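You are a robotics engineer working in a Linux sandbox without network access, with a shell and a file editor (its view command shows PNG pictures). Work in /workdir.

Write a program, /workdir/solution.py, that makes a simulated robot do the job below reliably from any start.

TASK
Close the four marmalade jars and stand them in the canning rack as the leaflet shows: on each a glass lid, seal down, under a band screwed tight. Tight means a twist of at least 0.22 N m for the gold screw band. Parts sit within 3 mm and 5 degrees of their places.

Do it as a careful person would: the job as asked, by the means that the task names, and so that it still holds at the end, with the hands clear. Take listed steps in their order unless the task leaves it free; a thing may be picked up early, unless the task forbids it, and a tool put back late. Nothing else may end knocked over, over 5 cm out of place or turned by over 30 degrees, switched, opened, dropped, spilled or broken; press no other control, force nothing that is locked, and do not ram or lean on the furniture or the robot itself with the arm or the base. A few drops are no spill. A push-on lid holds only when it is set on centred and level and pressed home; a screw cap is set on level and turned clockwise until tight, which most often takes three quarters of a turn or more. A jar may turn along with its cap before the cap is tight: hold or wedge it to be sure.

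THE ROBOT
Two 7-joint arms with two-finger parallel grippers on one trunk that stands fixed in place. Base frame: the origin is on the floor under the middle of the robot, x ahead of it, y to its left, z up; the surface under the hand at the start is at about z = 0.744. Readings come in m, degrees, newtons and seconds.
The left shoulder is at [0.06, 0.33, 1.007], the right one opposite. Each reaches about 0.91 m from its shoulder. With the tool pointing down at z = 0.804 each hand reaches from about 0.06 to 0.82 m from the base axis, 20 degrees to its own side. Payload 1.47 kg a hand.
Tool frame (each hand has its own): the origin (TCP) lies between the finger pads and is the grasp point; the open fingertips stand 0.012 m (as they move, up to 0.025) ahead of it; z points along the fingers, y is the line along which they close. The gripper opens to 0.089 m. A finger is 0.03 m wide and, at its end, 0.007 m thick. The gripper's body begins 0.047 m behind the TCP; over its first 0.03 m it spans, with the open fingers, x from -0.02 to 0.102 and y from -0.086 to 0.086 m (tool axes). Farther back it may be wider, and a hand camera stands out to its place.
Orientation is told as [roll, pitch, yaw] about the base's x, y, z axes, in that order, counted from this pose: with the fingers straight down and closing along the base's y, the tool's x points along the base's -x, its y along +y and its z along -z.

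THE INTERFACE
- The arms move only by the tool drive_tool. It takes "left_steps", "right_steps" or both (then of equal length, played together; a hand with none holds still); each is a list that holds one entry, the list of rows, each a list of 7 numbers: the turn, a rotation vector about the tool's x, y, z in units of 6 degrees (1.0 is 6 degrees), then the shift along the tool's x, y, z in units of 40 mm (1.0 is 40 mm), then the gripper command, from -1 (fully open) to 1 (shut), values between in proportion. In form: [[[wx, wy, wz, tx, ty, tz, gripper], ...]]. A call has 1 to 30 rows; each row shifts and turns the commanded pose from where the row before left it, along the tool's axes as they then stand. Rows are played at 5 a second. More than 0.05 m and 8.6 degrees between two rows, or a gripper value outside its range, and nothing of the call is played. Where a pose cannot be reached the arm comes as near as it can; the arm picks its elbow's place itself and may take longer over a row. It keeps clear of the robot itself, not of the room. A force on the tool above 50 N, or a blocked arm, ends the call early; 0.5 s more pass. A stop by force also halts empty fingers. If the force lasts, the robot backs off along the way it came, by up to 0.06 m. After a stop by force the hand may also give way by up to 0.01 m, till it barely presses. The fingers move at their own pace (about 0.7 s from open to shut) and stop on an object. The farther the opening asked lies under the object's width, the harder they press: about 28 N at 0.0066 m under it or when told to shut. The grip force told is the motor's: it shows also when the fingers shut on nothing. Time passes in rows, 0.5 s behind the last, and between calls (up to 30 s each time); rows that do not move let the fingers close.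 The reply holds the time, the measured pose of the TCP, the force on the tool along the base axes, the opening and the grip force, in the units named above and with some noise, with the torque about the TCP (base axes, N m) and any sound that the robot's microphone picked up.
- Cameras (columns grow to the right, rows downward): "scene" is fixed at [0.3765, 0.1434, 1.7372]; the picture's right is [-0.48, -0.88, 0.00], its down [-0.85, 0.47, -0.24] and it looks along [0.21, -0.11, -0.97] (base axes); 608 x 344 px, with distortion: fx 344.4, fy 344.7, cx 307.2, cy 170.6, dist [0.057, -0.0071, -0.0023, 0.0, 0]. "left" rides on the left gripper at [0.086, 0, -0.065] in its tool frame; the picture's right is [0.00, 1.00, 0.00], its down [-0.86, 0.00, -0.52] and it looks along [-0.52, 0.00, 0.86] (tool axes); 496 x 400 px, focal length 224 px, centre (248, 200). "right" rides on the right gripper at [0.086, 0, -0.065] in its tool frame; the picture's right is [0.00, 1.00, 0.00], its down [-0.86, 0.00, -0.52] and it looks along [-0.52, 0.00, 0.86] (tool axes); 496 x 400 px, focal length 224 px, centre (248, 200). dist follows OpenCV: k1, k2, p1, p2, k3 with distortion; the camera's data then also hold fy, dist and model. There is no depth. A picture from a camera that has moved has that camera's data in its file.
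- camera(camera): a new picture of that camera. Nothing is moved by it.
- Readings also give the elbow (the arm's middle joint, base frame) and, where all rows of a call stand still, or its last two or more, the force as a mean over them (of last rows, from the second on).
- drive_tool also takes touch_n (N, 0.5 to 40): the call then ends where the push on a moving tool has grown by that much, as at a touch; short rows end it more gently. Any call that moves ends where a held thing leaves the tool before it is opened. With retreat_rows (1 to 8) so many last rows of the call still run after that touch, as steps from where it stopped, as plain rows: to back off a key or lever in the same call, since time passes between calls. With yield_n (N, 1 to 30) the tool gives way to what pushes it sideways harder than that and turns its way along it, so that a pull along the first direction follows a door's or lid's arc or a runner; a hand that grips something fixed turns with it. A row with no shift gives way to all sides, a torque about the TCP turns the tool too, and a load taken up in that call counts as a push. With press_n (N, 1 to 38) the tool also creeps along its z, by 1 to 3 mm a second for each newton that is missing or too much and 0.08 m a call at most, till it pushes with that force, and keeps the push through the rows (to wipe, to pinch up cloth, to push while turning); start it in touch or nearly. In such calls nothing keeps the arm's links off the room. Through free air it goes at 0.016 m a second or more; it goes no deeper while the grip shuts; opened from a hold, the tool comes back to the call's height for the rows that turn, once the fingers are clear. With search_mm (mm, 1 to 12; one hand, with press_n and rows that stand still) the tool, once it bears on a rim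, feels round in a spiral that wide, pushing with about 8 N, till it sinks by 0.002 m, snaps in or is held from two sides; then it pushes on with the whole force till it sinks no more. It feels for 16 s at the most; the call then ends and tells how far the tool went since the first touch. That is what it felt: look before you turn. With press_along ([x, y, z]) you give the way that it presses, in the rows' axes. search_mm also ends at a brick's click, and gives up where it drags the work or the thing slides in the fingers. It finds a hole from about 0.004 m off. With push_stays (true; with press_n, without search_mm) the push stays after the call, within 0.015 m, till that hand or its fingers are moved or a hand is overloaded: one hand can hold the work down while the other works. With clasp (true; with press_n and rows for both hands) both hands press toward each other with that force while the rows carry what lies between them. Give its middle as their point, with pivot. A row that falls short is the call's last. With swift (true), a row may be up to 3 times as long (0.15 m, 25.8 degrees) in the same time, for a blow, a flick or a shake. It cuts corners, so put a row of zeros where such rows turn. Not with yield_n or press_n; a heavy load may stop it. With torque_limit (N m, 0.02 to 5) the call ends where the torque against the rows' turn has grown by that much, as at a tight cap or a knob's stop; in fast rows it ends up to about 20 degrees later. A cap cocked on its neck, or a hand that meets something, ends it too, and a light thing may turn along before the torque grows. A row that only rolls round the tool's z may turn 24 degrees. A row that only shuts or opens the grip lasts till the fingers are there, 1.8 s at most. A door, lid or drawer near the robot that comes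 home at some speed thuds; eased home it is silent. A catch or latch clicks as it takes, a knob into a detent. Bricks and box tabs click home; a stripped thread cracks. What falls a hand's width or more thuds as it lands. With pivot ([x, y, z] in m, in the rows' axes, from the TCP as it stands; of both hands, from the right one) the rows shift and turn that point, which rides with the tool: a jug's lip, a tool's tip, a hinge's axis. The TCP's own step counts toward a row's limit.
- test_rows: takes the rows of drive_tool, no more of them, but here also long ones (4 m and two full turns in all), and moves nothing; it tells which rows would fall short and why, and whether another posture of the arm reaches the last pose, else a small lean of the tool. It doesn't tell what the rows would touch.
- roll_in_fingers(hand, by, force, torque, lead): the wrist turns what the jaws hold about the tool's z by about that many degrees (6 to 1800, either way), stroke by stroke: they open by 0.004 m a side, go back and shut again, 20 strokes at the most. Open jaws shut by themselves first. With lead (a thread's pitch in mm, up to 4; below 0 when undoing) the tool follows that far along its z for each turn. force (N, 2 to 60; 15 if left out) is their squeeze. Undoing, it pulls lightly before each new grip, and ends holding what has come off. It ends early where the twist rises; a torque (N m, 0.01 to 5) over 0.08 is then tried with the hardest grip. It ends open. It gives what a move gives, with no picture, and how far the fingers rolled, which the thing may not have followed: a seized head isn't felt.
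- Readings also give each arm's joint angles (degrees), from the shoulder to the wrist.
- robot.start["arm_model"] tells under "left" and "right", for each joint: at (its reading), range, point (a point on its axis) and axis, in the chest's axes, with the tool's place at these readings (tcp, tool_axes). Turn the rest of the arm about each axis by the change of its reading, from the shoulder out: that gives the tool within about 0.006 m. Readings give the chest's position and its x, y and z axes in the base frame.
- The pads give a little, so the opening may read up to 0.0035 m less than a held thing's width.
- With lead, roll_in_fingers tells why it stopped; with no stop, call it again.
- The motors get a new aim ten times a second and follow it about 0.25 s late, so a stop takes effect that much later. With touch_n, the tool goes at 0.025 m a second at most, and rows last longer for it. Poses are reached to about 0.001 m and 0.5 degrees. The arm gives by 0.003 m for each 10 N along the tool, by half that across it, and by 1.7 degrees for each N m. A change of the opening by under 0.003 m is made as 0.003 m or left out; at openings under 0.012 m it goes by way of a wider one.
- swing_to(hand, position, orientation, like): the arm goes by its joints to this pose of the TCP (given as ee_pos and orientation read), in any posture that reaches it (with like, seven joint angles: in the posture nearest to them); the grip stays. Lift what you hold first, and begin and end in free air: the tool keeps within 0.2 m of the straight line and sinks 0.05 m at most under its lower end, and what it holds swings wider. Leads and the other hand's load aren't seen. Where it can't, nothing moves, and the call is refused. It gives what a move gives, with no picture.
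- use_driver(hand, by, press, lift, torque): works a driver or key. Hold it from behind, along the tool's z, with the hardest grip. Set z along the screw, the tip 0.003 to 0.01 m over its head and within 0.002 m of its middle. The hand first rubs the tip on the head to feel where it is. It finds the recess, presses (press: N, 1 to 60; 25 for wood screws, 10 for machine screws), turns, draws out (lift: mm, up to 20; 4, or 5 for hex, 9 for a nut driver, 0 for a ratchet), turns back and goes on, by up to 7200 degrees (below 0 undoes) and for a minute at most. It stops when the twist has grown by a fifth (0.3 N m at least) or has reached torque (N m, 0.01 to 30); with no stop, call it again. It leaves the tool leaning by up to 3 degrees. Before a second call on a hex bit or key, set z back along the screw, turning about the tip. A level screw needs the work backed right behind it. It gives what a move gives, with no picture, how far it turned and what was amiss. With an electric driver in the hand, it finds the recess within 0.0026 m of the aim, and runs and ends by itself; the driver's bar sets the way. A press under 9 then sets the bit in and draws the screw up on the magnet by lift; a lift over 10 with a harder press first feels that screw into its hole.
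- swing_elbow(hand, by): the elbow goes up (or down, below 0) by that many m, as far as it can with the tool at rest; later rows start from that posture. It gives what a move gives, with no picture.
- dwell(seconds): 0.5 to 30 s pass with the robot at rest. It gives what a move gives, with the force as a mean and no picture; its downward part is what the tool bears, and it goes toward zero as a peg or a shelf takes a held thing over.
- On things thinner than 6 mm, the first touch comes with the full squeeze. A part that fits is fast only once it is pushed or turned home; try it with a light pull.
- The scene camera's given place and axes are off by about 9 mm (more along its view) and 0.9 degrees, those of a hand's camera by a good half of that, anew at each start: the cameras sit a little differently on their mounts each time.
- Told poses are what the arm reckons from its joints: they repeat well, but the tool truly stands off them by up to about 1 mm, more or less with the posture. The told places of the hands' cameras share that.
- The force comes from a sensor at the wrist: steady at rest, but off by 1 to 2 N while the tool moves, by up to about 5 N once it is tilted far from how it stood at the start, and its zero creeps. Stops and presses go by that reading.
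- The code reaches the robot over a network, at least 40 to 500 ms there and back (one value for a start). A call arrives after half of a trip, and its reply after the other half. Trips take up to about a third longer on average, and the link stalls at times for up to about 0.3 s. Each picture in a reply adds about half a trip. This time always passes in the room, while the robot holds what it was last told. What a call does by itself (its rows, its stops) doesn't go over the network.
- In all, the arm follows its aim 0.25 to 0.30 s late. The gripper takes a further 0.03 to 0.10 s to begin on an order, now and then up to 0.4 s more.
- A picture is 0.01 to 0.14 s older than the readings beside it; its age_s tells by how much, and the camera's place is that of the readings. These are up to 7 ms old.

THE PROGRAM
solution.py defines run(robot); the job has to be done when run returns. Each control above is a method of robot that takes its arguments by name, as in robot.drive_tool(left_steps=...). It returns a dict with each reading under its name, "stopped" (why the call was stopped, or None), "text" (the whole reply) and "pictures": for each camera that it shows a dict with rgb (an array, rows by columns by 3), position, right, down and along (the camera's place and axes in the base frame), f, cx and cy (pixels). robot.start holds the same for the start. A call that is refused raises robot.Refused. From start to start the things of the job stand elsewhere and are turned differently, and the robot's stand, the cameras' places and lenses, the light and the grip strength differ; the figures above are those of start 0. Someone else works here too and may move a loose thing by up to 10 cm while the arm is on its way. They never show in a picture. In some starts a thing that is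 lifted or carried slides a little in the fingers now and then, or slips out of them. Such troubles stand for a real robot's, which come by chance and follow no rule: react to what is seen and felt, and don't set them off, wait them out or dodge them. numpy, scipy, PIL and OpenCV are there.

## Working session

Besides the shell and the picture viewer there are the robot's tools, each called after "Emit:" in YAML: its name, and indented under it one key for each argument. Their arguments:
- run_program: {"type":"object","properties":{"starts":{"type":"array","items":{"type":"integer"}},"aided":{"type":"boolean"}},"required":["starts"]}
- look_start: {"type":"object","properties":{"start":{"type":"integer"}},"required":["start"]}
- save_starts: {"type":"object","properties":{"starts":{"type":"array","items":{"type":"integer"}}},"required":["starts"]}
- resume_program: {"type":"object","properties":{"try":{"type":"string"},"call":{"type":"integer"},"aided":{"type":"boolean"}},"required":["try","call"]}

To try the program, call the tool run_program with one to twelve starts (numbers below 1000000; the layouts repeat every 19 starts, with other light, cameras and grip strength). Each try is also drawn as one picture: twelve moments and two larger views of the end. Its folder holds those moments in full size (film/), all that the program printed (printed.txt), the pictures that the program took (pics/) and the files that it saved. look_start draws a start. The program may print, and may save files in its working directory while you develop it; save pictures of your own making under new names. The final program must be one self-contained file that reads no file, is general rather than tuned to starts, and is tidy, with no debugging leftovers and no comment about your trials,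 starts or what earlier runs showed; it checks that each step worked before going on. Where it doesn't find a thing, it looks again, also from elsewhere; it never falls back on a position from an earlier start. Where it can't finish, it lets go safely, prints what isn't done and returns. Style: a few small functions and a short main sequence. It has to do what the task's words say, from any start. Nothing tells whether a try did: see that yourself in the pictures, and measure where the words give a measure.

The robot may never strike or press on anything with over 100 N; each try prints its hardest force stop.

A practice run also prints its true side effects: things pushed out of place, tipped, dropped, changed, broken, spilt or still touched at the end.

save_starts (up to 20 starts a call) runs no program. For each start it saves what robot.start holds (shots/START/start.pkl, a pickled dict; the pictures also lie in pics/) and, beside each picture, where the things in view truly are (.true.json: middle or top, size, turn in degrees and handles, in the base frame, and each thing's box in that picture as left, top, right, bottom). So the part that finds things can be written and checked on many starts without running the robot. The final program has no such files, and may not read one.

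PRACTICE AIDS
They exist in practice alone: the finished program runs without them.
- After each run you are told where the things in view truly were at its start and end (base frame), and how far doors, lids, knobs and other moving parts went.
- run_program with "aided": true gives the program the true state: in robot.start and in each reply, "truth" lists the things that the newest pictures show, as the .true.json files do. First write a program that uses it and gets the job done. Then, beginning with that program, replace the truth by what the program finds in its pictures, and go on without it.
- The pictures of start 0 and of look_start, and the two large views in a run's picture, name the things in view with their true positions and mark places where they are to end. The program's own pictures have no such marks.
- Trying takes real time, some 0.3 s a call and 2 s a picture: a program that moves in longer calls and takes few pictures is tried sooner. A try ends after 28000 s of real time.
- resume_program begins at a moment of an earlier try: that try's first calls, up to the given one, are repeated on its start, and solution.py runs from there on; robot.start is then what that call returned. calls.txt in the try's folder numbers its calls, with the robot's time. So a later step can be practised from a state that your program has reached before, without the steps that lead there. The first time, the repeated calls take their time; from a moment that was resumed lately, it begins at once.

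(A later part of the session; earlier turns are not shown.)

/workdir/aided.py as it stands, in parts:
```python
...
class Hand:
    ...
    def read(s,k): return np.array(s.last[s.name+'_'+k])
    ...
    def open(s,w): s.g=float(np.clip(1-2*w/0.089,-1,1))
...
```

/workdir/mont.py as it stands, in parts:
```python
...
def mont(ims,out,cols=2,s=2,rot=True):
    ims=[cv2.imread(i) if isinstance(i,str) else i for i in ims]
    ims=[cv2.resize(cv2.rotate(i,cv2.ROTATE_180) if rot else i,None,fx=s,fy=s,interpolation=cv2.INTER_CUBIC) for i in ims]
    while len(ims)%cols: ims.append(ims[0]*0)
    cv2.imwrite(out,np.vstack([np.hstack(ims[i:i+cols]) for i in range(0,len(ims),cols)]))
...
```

```bash
cd /workdir && ls runs && ls runs/010_start2 | head -100 && cat shots.py mont.py fk.py L
```

```text
002_start0
003_start0
004_start0
005_start0
006_start0
007_start0
008_start0
009_start1
010_start1
010_start15
010_start2
010_start3
011_start15
calls.txt
film
film.png
log.txt
pics
printed.txt
scene.pkl
shot_001_left_cal.pkl
shot_002_left_cal.pkl
shot_003_left_cal.pkl
shot_004_left_cal.pkl
shot_005_left_cal.pkl
shot_006_left_cal.pkl
shot_007_right_cal.pkl
shot_008_right_cal.pkl
shot_009_right_cal.pkl
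shot_010_right_cal.pkl
shot_011_right_cal.pkl
shot_012_right_cal.pkl
shot_013_left_pickjar.pkl
shot_014_left_liftjar.pkl
shot_015_left_heldjar.pkl
shot_016_left_jarW.pkl
shot_017_left_picklid.pkl
shot_018_left_liftlid.pkl
shot_019_left_heldlid.pkl
shot_020_left_lidon.pkl
shot_021_right_pickband.pkl
shot_022_right_liftband.pkl
shot_023_right_heldband.pkl
shot_024_right_closed.pkl
shot_025_left_side.pkl
shot_026_right_tight.pkl
shot_027_right_liftclosed.pkl
shot_028_right_overrack.pkl
shot_029_right_inrack.pkl
shot_030_right_pickjar.pkl
shot_031_right_pickjar.pkl
shot_032_right_liftjar.pkl
shot_033_right_heldjar.pkl
shot_034_right_jarW.pkl
shot_035_left_picklid.pkl
shot_036_left_liftlid.pkl
shot_037_left_heldlid.pkl
shot_038_left_lidon.pkl
shot_039_right_pickband.pkl
shot_040_right_liftband.pkl
shot_041_right_heldband.pkl
shot_042_right_closed.pkl
shot_043_left_side.pkl
shot_044_right_tight.pkl
shot_045_right_liftclosed.pkl
shot_046_right_overrack.pkl
shot_047_right_inrack.pkl
shot_048_right_pickjar.pkl
shot_049_right_pickjar.pkl
shot_050_right_liftjar.pkl
shot_051_right_heldjar.pkl
shot_052_right_jarW.pkl
shot_053_left_picklid.pkl
shot_054_left_liftlid.pkl
shot_055_left_heldlid.pkl
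shot_056_left_lidon.pkl
shot_057_right_pickband.pkl
shot_058_right_liftband.pkl
shot_059_right_heldband.pkl
shot_060_right_closed.pkl
shot_061_left_side.pkl
shot_062_right_tight.pkl
shot_063_right_liftclosed.pkl
shot_064_right_overrack.pkl
shot_065_right_inrack.pkl
shot_066_right_pickjar.pkl
solution.py
import sys,glob,pickle
from mont import mont
run=glob.glob(f'runs/{sys.argv[1]}*')[0]
ims=[]
for n in sys.argv[4:]:
    d=pickle.load(open(glob.glob(f'{run}/shot_{int(n):03d}*')[0],'rb'))
    ims.append(list(d['r']['pictures'].values())[0]['rgb'][...,::-1].copy())
mont(ims,'v/a.png',int(sys.argv[2]),float(sys.argv[3]))
import cv2,sys,numpy as np
def mont(ims,out,cols=2,s=2,rot=True):
    ims=[cv2.imread(i) if isinstance(i,str) else i for i in ims]
    ims=[cv2.resize(cv2.rotate(i,cv2.ROTATE_180) if rot else i,None,fx=s,fy=s,interpolation=cv2.INTER_CUBIC) for i in ims]
    while len(ims)%cols: ims.append(ims[0]*0)
    cv2.imwrite(out,np.vstack([np.hstack(ims[i:i+cols]) for i in range(0,len(ims),cols)]))
if __name__=='__main__':
    mont(sys.argv[4:],sys.argv[1],int(sys.argv[2]),float(sys.argv[3]))
import pickle,numpy as np,re,glob
from scipy.spatial.transform import Rotation as Rot
M=pickle.load(open('/workdir/shots/0/start.pkl','rb'))['arm_model']
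def fk(h,q):
    m=M[h]; R=np.eye(3); t=np.zeros(3); P=[]
    for i in range(7):
        p=np.array(m['point'][i]); P.append(R@p+t)
        Q=Rot.from_rotvec(np.array(m['axis'][i])*(q[i]-m['at'][i]),degrees=True).as_matrix()
        t=R@(p-Q@p)+t; R=R@Q
    P.append(R@np.array(m['tcp'])+t)
    return np.array(P)+[0,0,1.007]
if __name__=='__main__':
  for d in sorted(glob.glob('runs/010*')):
    E={'l':[],'r':[]}
    for l in open(d+'/log.txt'):
        m=re.search(r'\[(-?\d+(?:, -?\d+){6})\]',l)
        if m and l[0] in 'lr':
            P=fk({'l':'left','r':'right'}[l[0]],eval(m.group(1))); E[l[0]].append(P[3])
            if 'leant' in l: print('LEANT',P[3].round(3),P[4].round(3))
    for k in E:
        e=np.array(E[k]); print(d,k,'xmin',e[e[:,0].argmin()].round(3),'ymin',e[e[:,1].argmin()].round(3),'ymax',e[e[:,1].argmax()].round(3),'zmin',e[e[:,2].argmin()].round(3))
cut -c1-${1:-220} $(ls -d /workdir/runs/* | tail -1)/log.txt
```

```bash
cd /workdir && python3 shots.py 010_start2 3 1.2 1 2 3 4 5 6 7 8 9 10 11 12 && cp v/a.png v/b.png && python3 shots.py 010_start2 3 1.2 13 14 15 16 17 18 19 20 21 22 23 24
```

```text
(no output)
```

View /workdir/v/b.png

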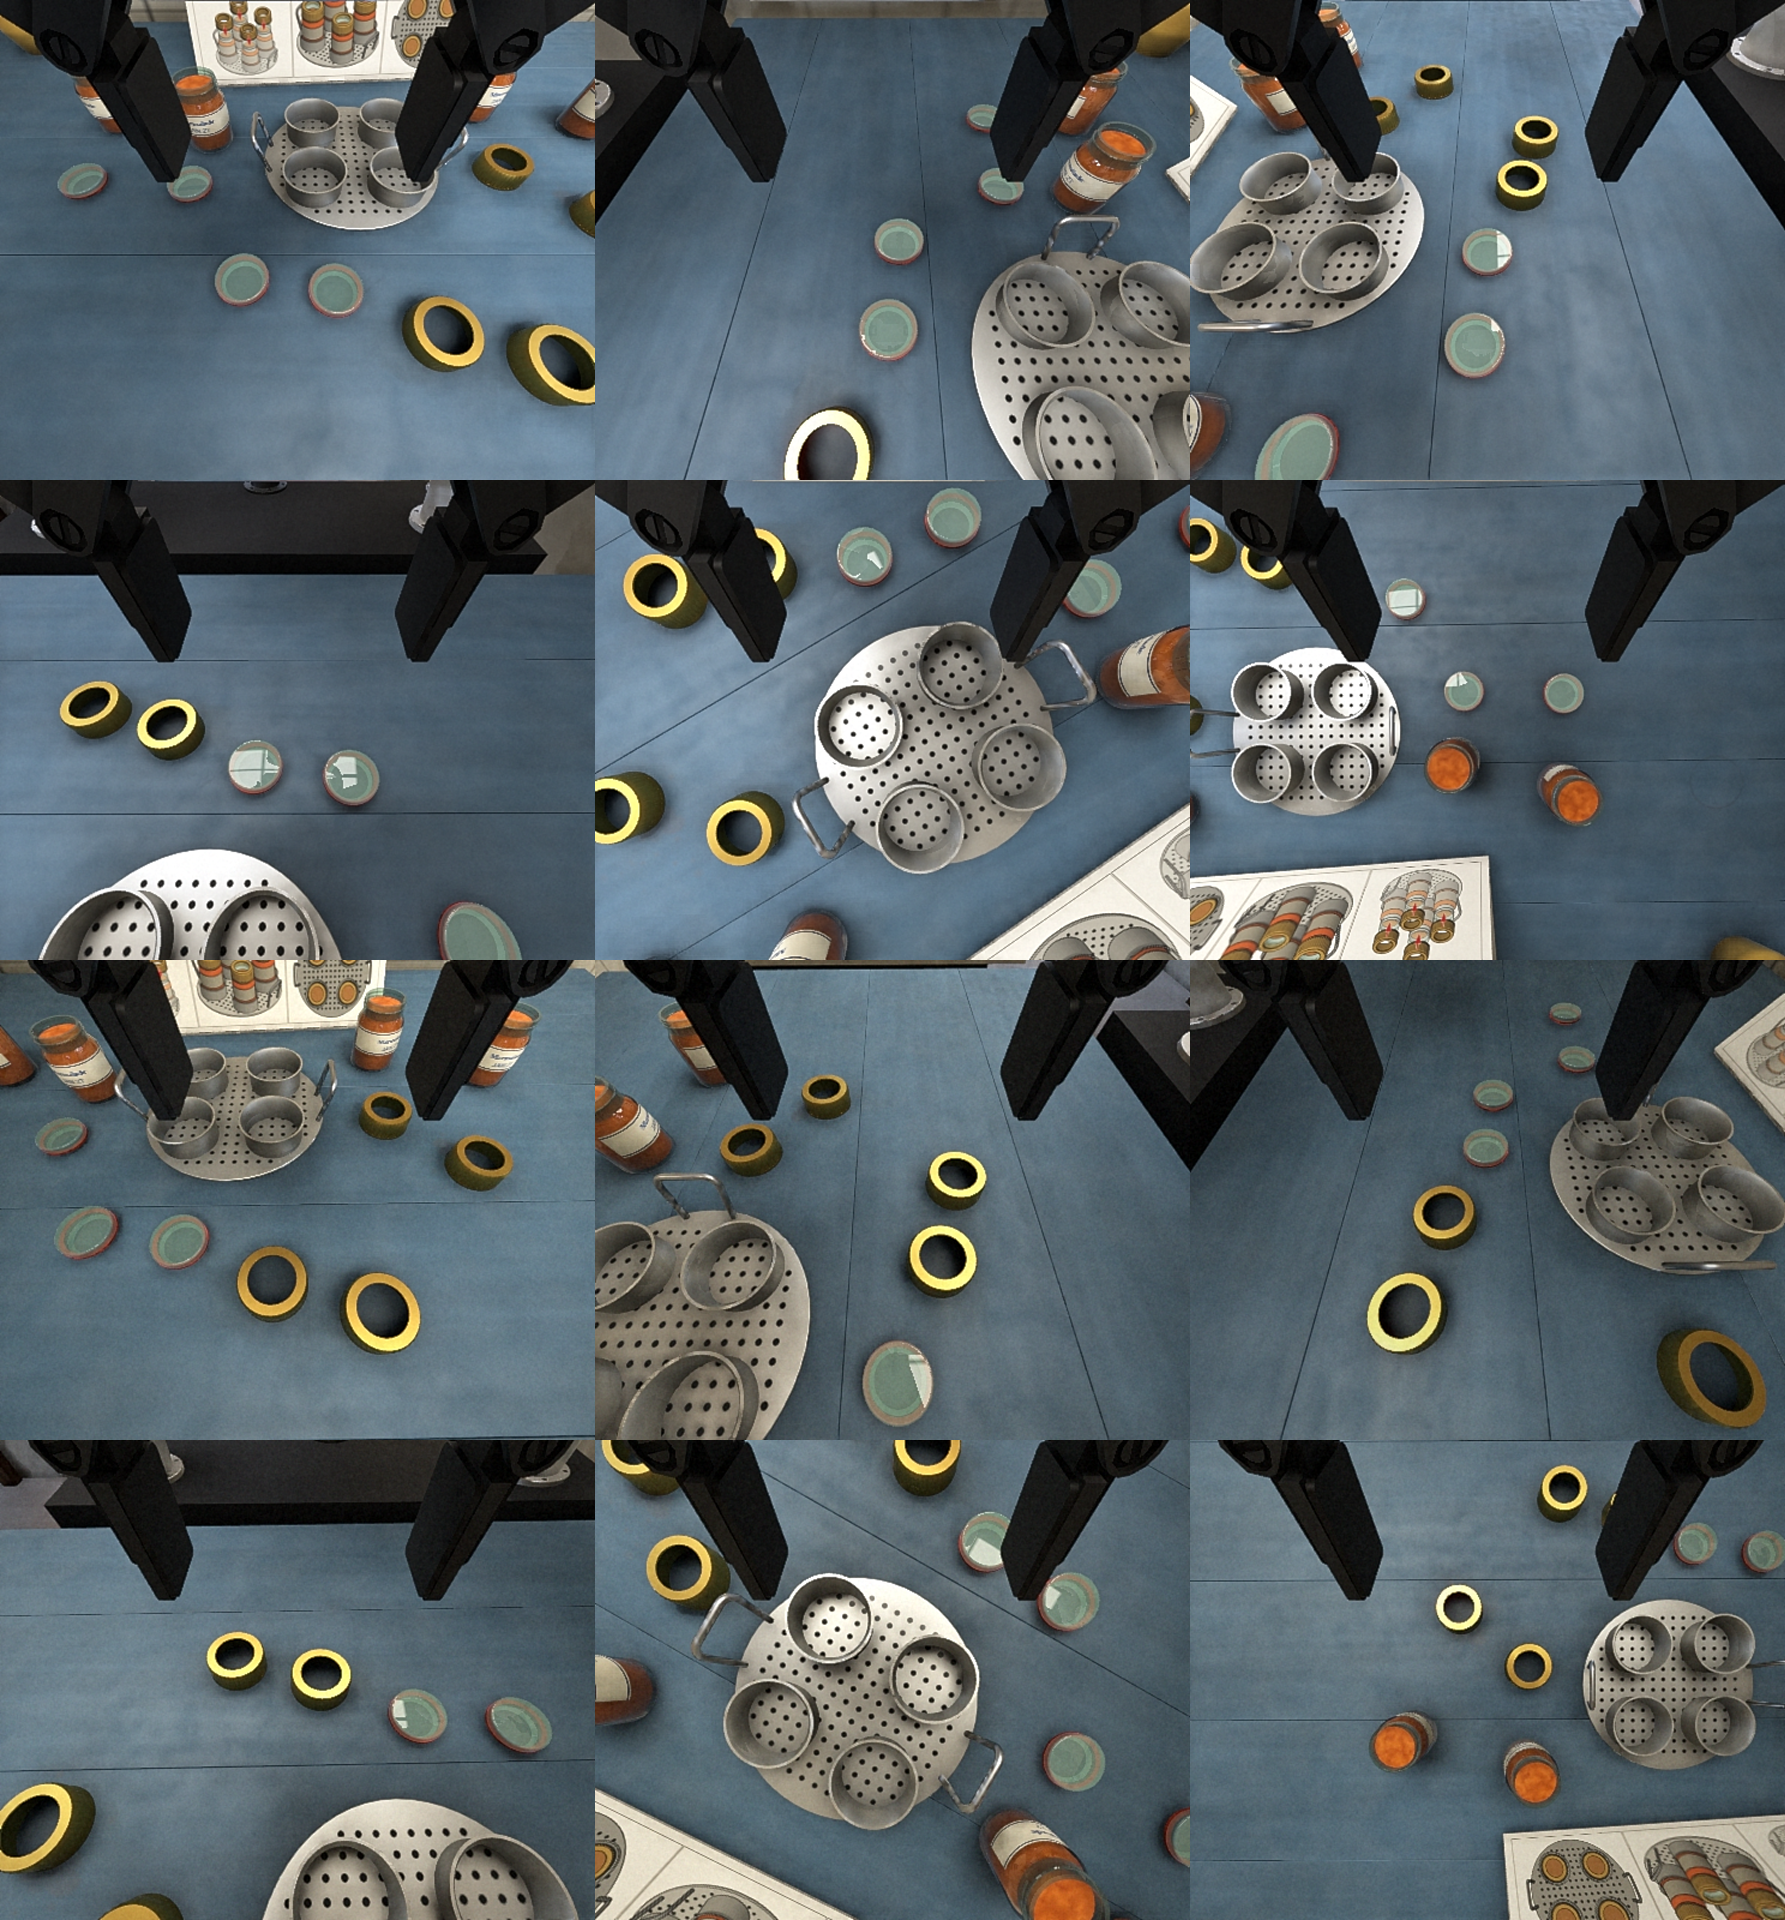

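View /workdir/v/a.png

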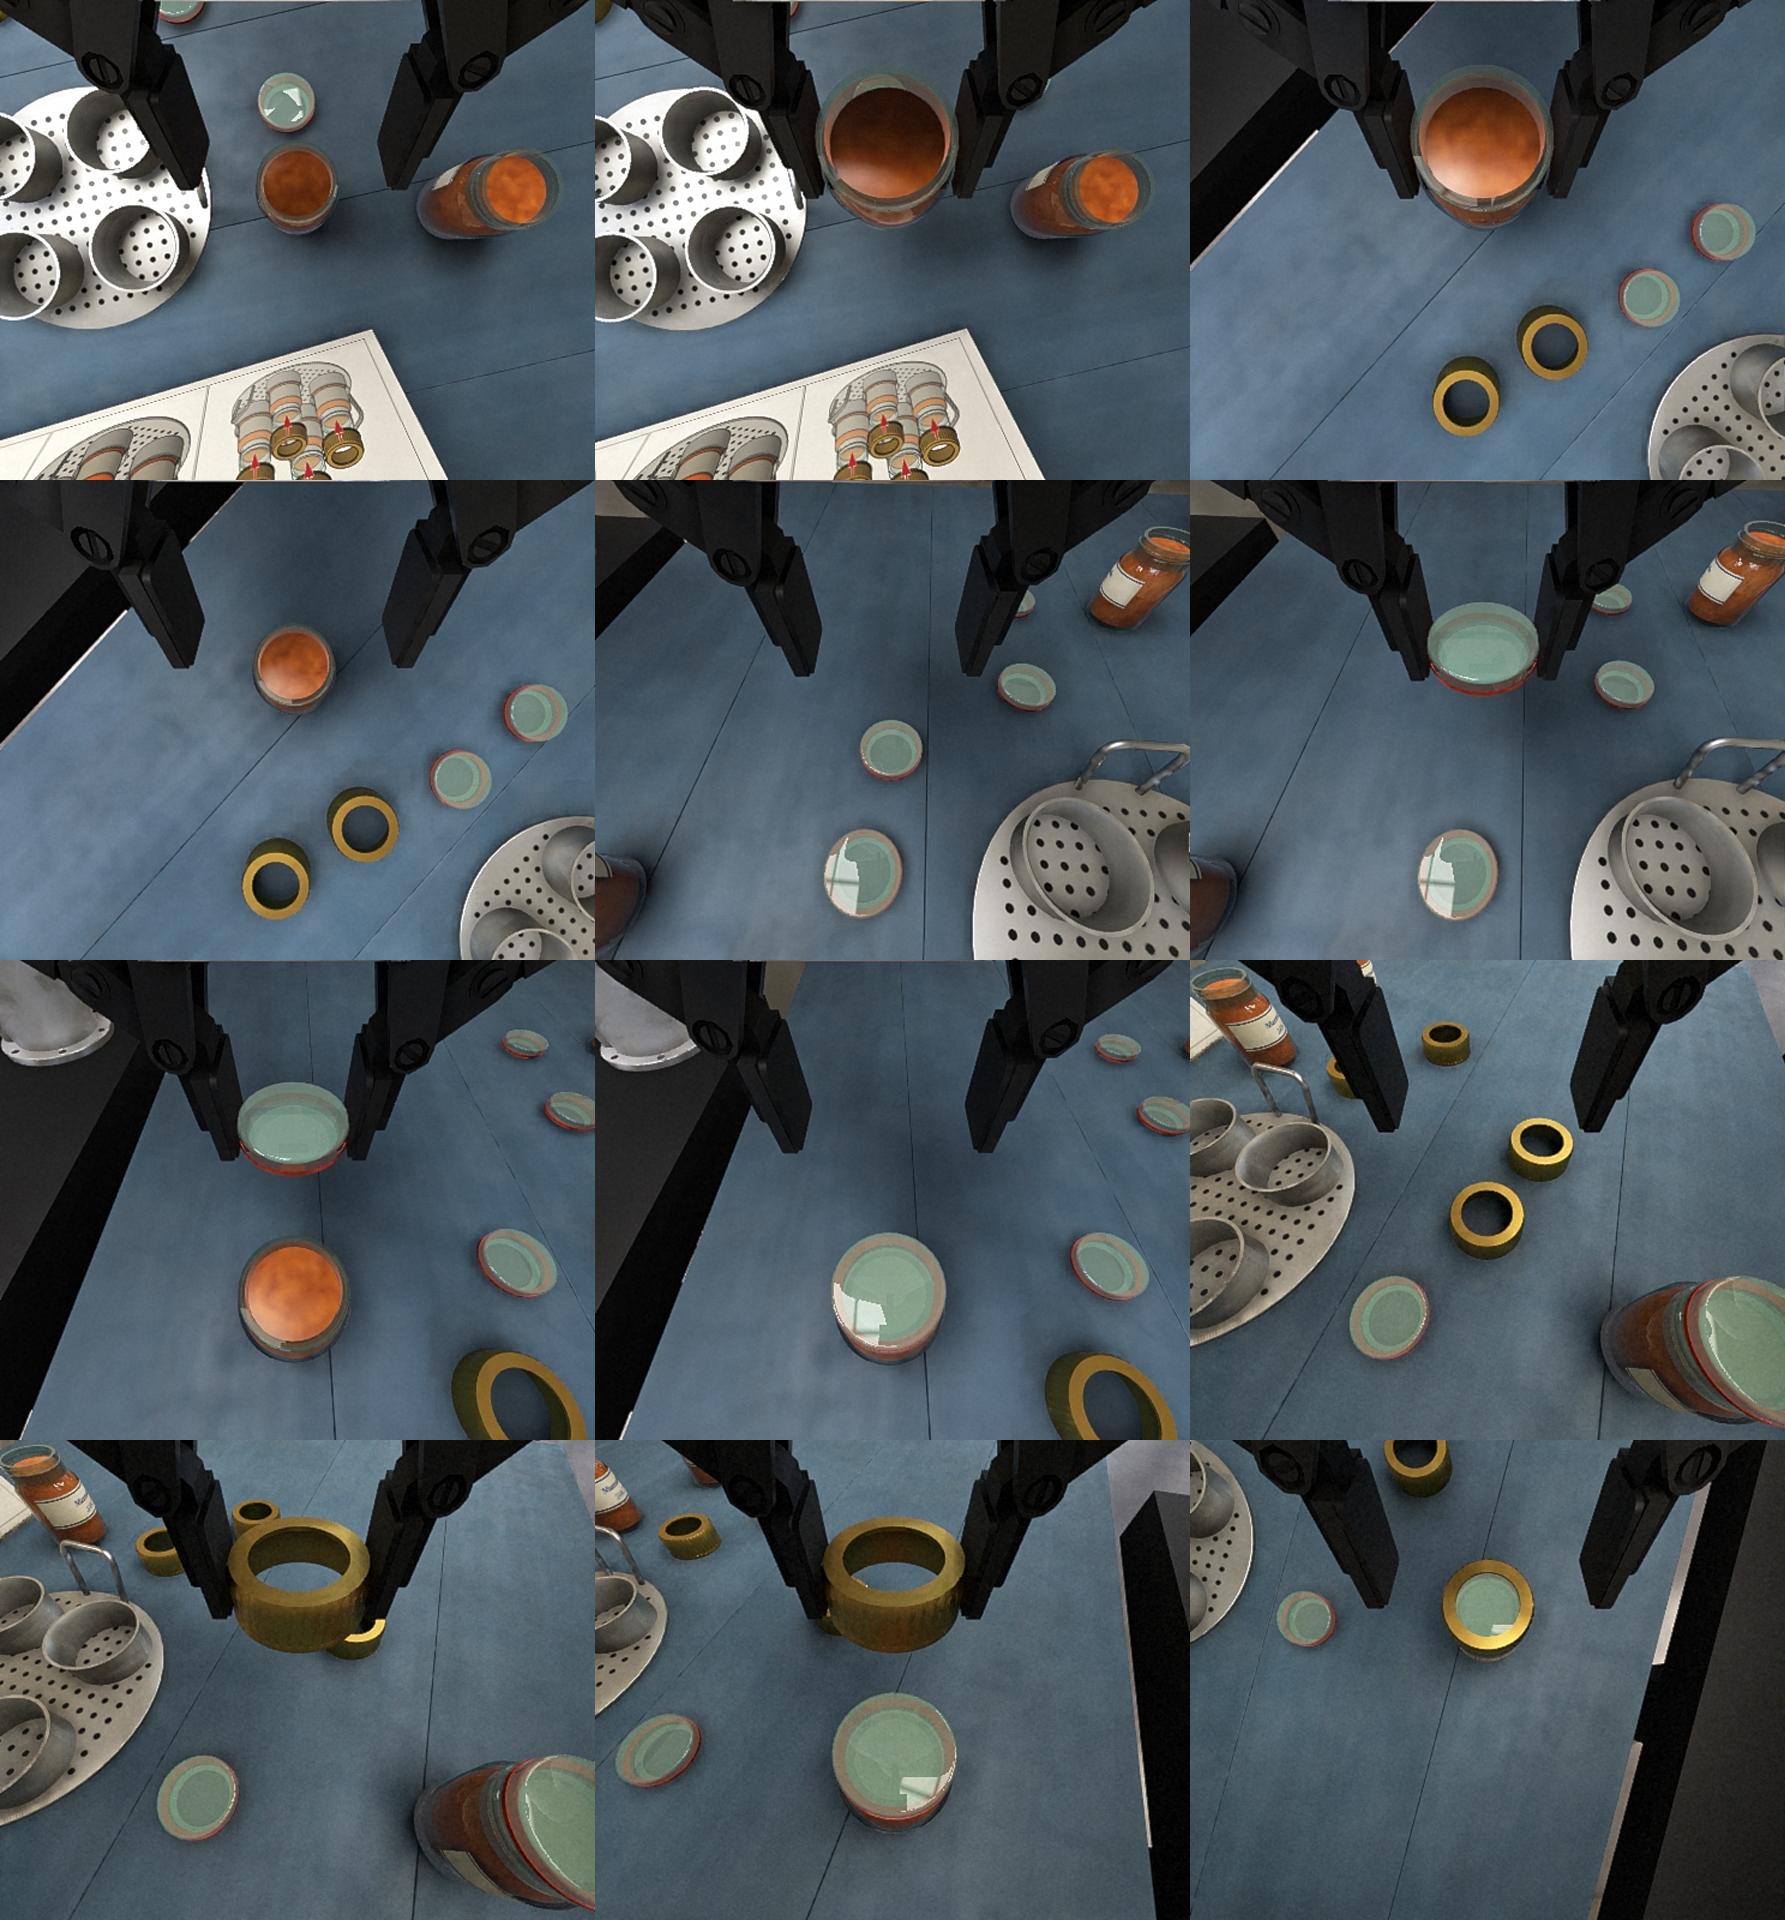

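View /workdir/start0/pics/000_scene.png

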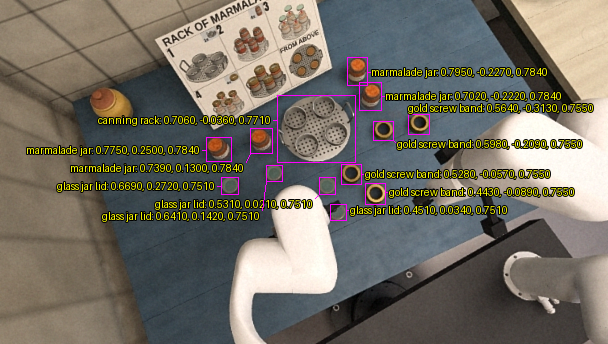

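```bash
cd /workdir && ls shots/3 shots/3/pics && python3 -c "
import pickle,json
d=pickle.load(open('runs/010_start2/shot_020_left_lidon.pkl','rb'))
p=d['r']['pictures']['left']; print({k:v for k,v in p.items() if k!='rgb'})
for t in d['r']['truth'][:4]: print(t)
import glob
print(open(glob.glob('shots/3/pics/*left*.true.json')[0]).read()[:700])
for s in range(19):
    d=pickle.load(open(f'shots/{s}/start.pkl','rb'))
    print(s,[(d['pictures'][h]['f'],d['pictures'][h]['cx'],d['pictures'][h]['cy'],d['pictures'][h]['rgb'].shape[:2],d['pictures'][h].get('dist')) for h in ('left','right')], d['left_ee_pos'],d['right_ee_pos'])
"
```

```text
shots/3:
pics
start.pkl

shots/3/pics:
000_left.json
000_left.png
000_left.true.json
000_right.json
000_right.png
000_right.true.json
000_scene.json
000_scene.png
000_scene.true.json
{'position': array([ 0.3607, -0.0257,  0.9326]), 'right': array([-1.e+00,  1.e-04, -1.e-04]), 'down': array([-0.    ,  0.8543,  0.5199]), 'along': array([ 1.000e-04,  5.199e-01, -8.543e-01]), 'f': 223.7, 'cx': 248.0, 'cy': 200.0, 'age_s': 0.117}
{'name': 'canning rack', 'centre': [0.691, 0.004, 0.76], 'size': [0.233, 0.212, 0.054], 'yaw': -89.0, 'tilt': 0, 'foot_top_z': [0.733, 0.787]}
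{'name': 'marmalade jar', 'centre': [0.759, 0.308, 0.773], 'size': [0.056, 0.056, 0.08], 'yaw': -135.0, 'tilt': 0, 'foot_top_z': [0.733, 0.813]}
{'name': 'glass jar lid', 'centre': [0.518, 0.033, 0.74], 'size': [0.048, 0.048, 0.014], 'yaw': -74.0, 'tilt': 0, 'foot_top_z': [0.733, 0.747]}
{'name': 'marmalade jar', 'centre': [0.36, 0.0, 0.773], 'size': [0.056, 0.056, 0.08], 'yaw': -127.0, 'tilt': 0, 'foot_top_z': [0.733, 0.813]}
{"time_s": 0.0, "things": [{"name": "canning rack", "centre": [0.683, -0.048, 0.76], "size": [0.233, 0.212, 0.054], "yaw": -85.0, "tilt": 0, "foot_top_z": [0.732, 0.787], "box": [79, 201, 202, 282]}, {"name": "marmalade jar", "centre": [0.779, 0.241, 0.772], "size": [0.056, 0.056, 0.08], "yaw": -73.0, "tilt": 0, "foot_top_z": [0.732, 0.812], "box": [271, 269, 299, 313]}, {"name": "glass jar lid", "centre": [0.516, -0.006, 0.739], "size": [0.048, 0.048, 0.014], "yaw": -110.0, "tilt": 0, "foot_top_z": [0.732, 0.746], "box": [137, 159, 167, 187]}, {"name": "marmalade jar", "centre": [0.691, 0.157, 0.772], "size": [0.056, 0.056, 0.08], "yaw": -107.0, "tilt": 0, "foot_top_z": [0.732, 0.812], "box
0 [(223.7, 248.0, 200.0, (400, 496), None), (223.7, 248.0, 200.0, (400, 496), None)] [0.4413, 0.1399, 0.986] [0.3702, -0.1275, 1.0905]
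1 [(223.7, 248.0, 200.0, (400, 496), None), (223.7, 248.0, 200.0, (400, 496), None)] [0.4341, 0.1609, 1.0739] [0.4509, -0.2865, 0.9877]
2 [(223.7, 248.0, 200.0, (400, 496), None), (223.7, 248.0, 200.0, (400, 496), None)] [0.4041, 0.2259, 1.0698] [0.4271, -0.178, 1.0433]
3 [(223.7, 248.0, 200.0, (400, 496), None), (223.7, 248.0, 200.0, (400, 496), None)] [0.4357, 0.1559, 1.0431] [0.4668, -0.3046, 0.9754]
4 [(223.7, 248.0, 200.0, (400, 496), None), (223.7, 248.0, 200.0, (400, 496), None)] [0.4076, 0.2187, 1.0777] [0.4406, -0.1414, 1.0521]
5 [(223.7, 248.0, 200.0, (400, 496), None), (223.7, 248.0, 200.0, (400, 496), None)] [0.4354, 0.1565, 1.0038] [0.4179, -0.1996, 1.0288]
6 [(223.7, 248.0, 200.0, (400, 496), None), (223.7, 248.0, 200.0, (400, 496), None)] [0.4198, 0.1947, 1.0261] [0.4293, -0.1731, 1.0071]
7 [(223.7, 248.0, 200.0, (400, 496), None), (223.7, 248.0, 200.0, (400, 496), None)] [0.3638, 0.1436, 1.0961] [0.4188, -0.1968, 1.0377]
8 [(223.7, 248.0, 200.0, (400, 496), None), (223.7, 248.0, 200.0, (400, 496), None)] [0.4431, 0.1354, 1.0261] [0.4368, -0.2738, 1.048]
9 [(223.7, 248.0, 200.0, (400, 496), None), (223.7, 248.0, 200.0, (400, 496), None)] [0.4194, 0.1961, 1.0946] [0.3581, -0.1583, 1.0855]
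10 [(223.7, 248.0, 200.0, (400, 496), None), (223.7, 248.0, 200.0, (400, 496), None)] [0.4235, 0.1864, 1.0798] [0.456, -0.2286, 1.0728]
11 [(223.7, 248.0, 200.0, (400, 496), None), (223.7, 248.0, 200.0, (400, 496), None)] [0.3535, 0.1687, 1.0952] [0.4431, -0.1338, 1.0215]
12 [(223.7, 248.0, 200.0, (400, 496), None), (223.7, 248.0, 200.0, (400, 496), None)] [0.4258, 0.18, 1.0245] [0.4405, -0.1428, 1.0383]
13 [(223.7, 248.0, 200.0, (400, 496), None), (223.7, 248.0, 200.0, (400, 496), None)] [0.4231, 0.1886, 1.0674] [0.4337, -0.1621, 1.0339]
14 [(223.7, 248.0, 200.0, (400, 496), None), (223.7, 248.0, 200.0, (400, 496), None)] [0.4271, 0.1776, 1.0055] [0.4167, -0.1996, 1.0788]
15 [(223.7, 248.0, 200.0, (400, 496), None), (223.7, 248.0, 200.0, (400, 496), None)] [0.436, 0.155, 1.0019] [0.4103, -0.2145, 1.0219]
16 [(223.7, 248.0, 200.0, (400, 496), None), (223.7, 248.0, 200.0, (400, 496), None)] [0.4109, 0.2135, 1.0937] [0.4134, -0.2078, 1.0799]
17 [(223.7, 248.0, 200.0, (400, 496), None), (223.7, 248.0, 200.0, (400, 496), None)] [0.4436, 0.1283, 0.9854] [0.4709, -0.1705, 1.0257]
18 [(223.7, 248.0, 200.0, (400, 496), None), (223.7, 248.0, 200.0, (400, 496), None)] [0.4887, 0.1173, 1.0034] [0.4906, -0.2621, 1.007]
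```

```bash
cd /workdir && python3 -c "
import cv2,pickle,numpy as np
from mont import mont
ims=[]
for s in range(19):
    d=pickle.load(open(f'shots/{s}/start.pkl','rb'))
    ims.append(d['pictures']['left' if s%2 else 'right']['rgb'][...,::-1].copy())
mont(ims,'v/a.png',5,0.78)
"
```

```text
(no output)
```

View /workdir/v/a.png

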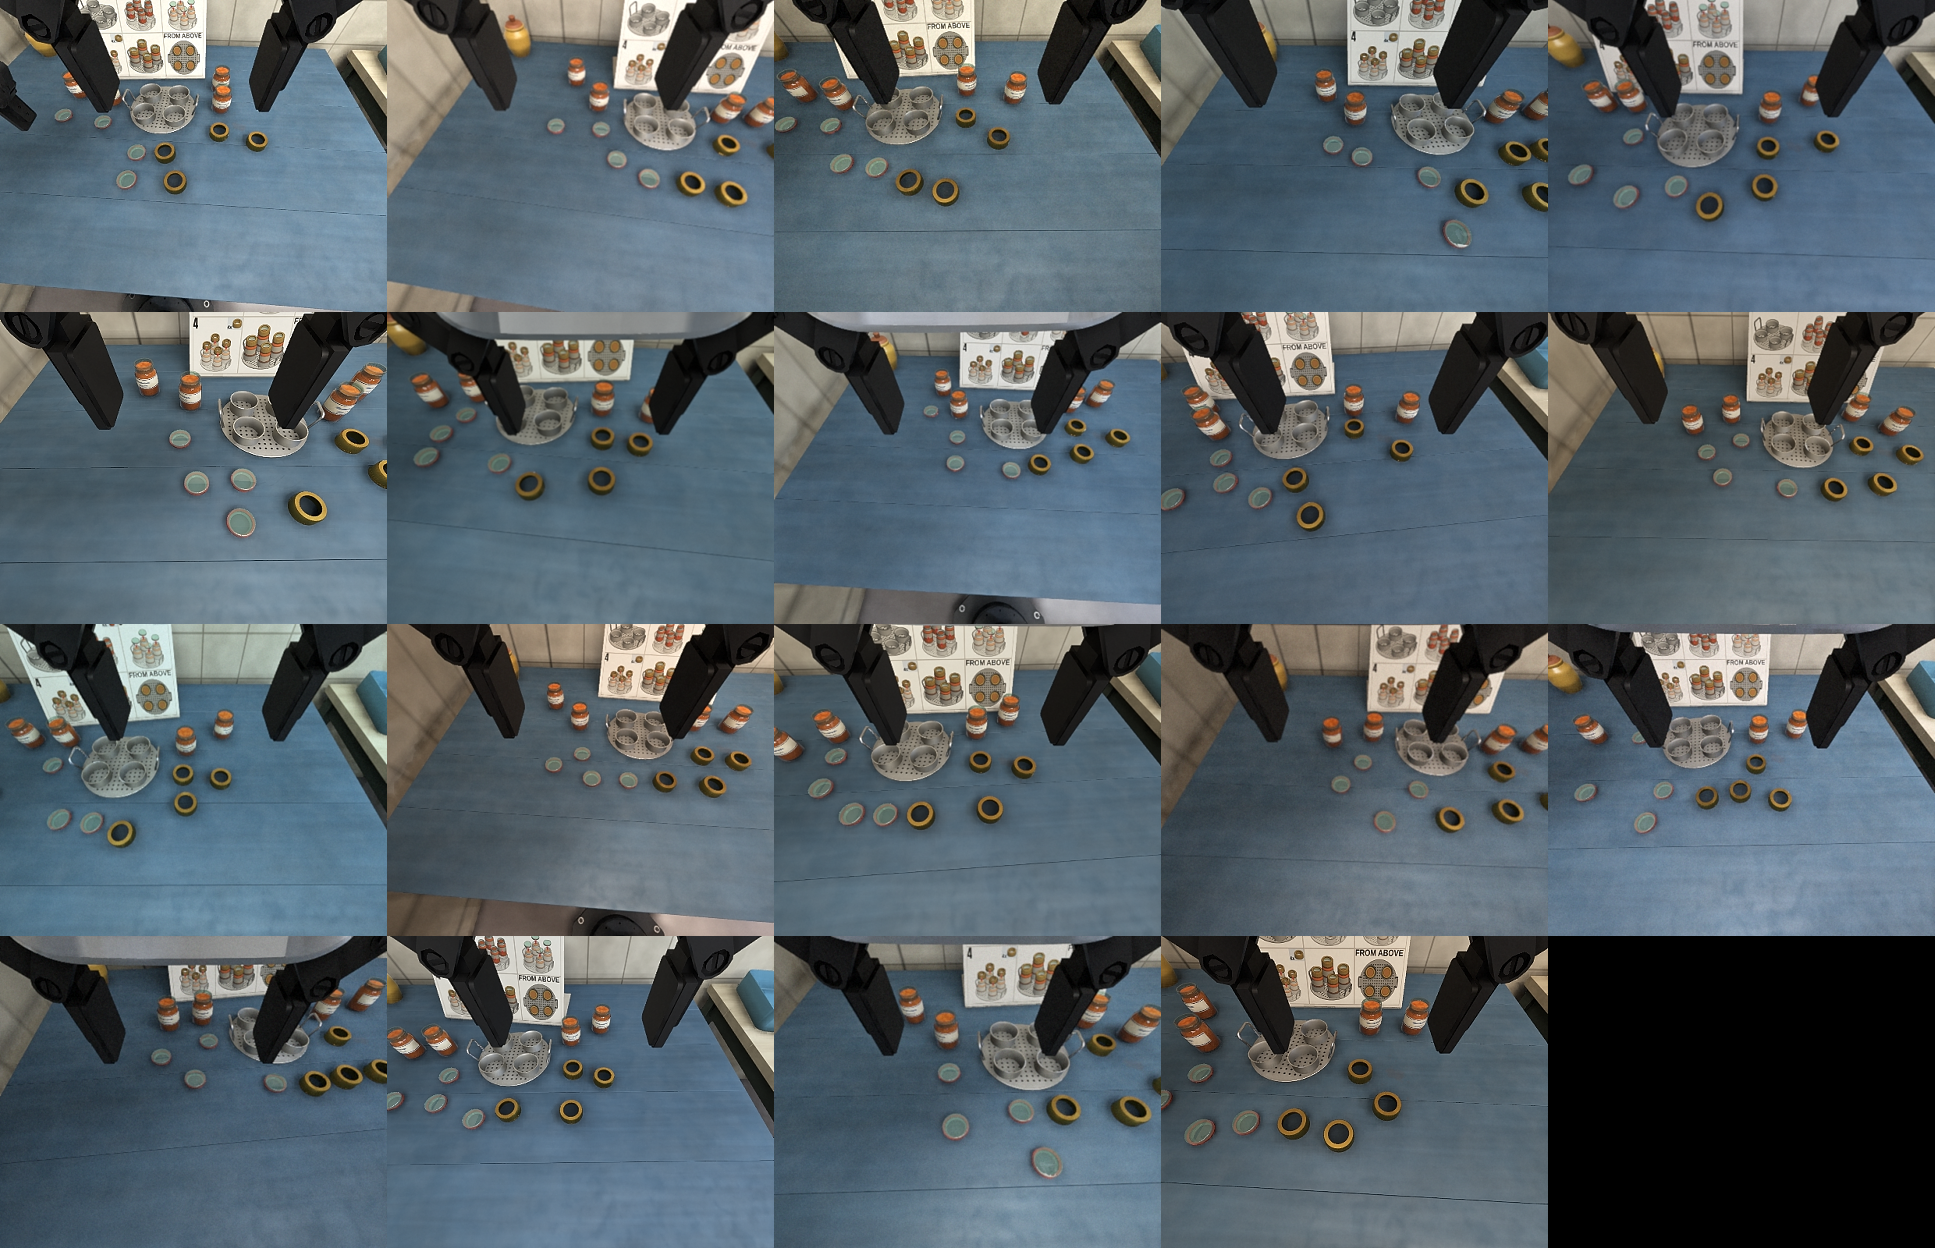

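```bash
cd /workdir && cat > data.py <<'E'
import pickle,glob,re,numpy as np
KIND={'marmalade jar':'jar','glass jar lid':'lid','gold screw band':'band','canning rack':'rack'}
H={'jar':.08,'lid':.014,'band':.022,'rack':.054}
def truth(tr): return [(KIND[t['name']],np.array([*t['centre'][:2],t['centre'][2]-H[KIND[t['name']]]/2]),t['yaw'],t['tilt']) for t in tr if t['name'] in KIND]
def load(run):
    out=[]
    for f in sorted(glob.glob(f'runs/{run}/shot_*.pkl')):
        n,h,tag=re.search(r'shot_(\d+)_(\w+?)_(\w*)\.pkl',f).groups()
        d=pickle.load(open(f,'rb'))
        out.append(dict(n=int(n),hand=h,tag=tag,pic=d['r']['pictures'][h],truth=truth(d['r'].get('truth',[])),p=d['p'],R=d['R'],w=d['w'],run=run))
    return out
RUNS=['009_start1','010_start1','010_start2','010_start3','010_start15']
E
cat > t1.py <<'E'
from data import *
import cv2
def ortho(pic,c,half,res):
    g=np.arange(-half,half,res); X,Y=np.meshgrid(g,g,indexing='ij')
    P=c+np.dstack([X,Y,0*X])-pic['position']
    q=P@np.array([pic['right'],pic['down'],pic['along']]).T
    uv=(q[...,:2]/q[...,2:]*pic['f']+[pic['cx']-.5,pic['cy']-.5]).astype('f4')
    return cv2.remap(pic['rgb'],uv,None,cv2.INTER_CUBIC)
rows=[]
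for tag,kind,z in (('pickjar','jar',.073),('liftjar','jar',.073),('heldlid','jar',.073),('picklid','lid',.014),('heldlid','lid',.014),('heldband','lid',.014),('pickband','band',.022),('heldband','band',.022),('closed','band',.022),('overrack','band',.022),('inrack','band',.022)):
    row=[]
    for r in RUNS:
        for s in [s for s in load(r) if s['tag']==tag][:3]:
            c=[t for t in s['truth'] if t[0]==kind]
            if not c: continue
            t=min(c,key=lambda t:np.linalg.norm(t[1]-s['p']))
            row.append(ortho(s['pic'],t[1]+[0,0,z],.04,.0005))
    row=(row+[row[0]*0]*12)[:12]; rows.append(np.hstack(row))
cv2.imwrite('v/a.png',np.vstack(rows)[...,::-1])
E
python3 t1.py
```

```text
(no output)
```

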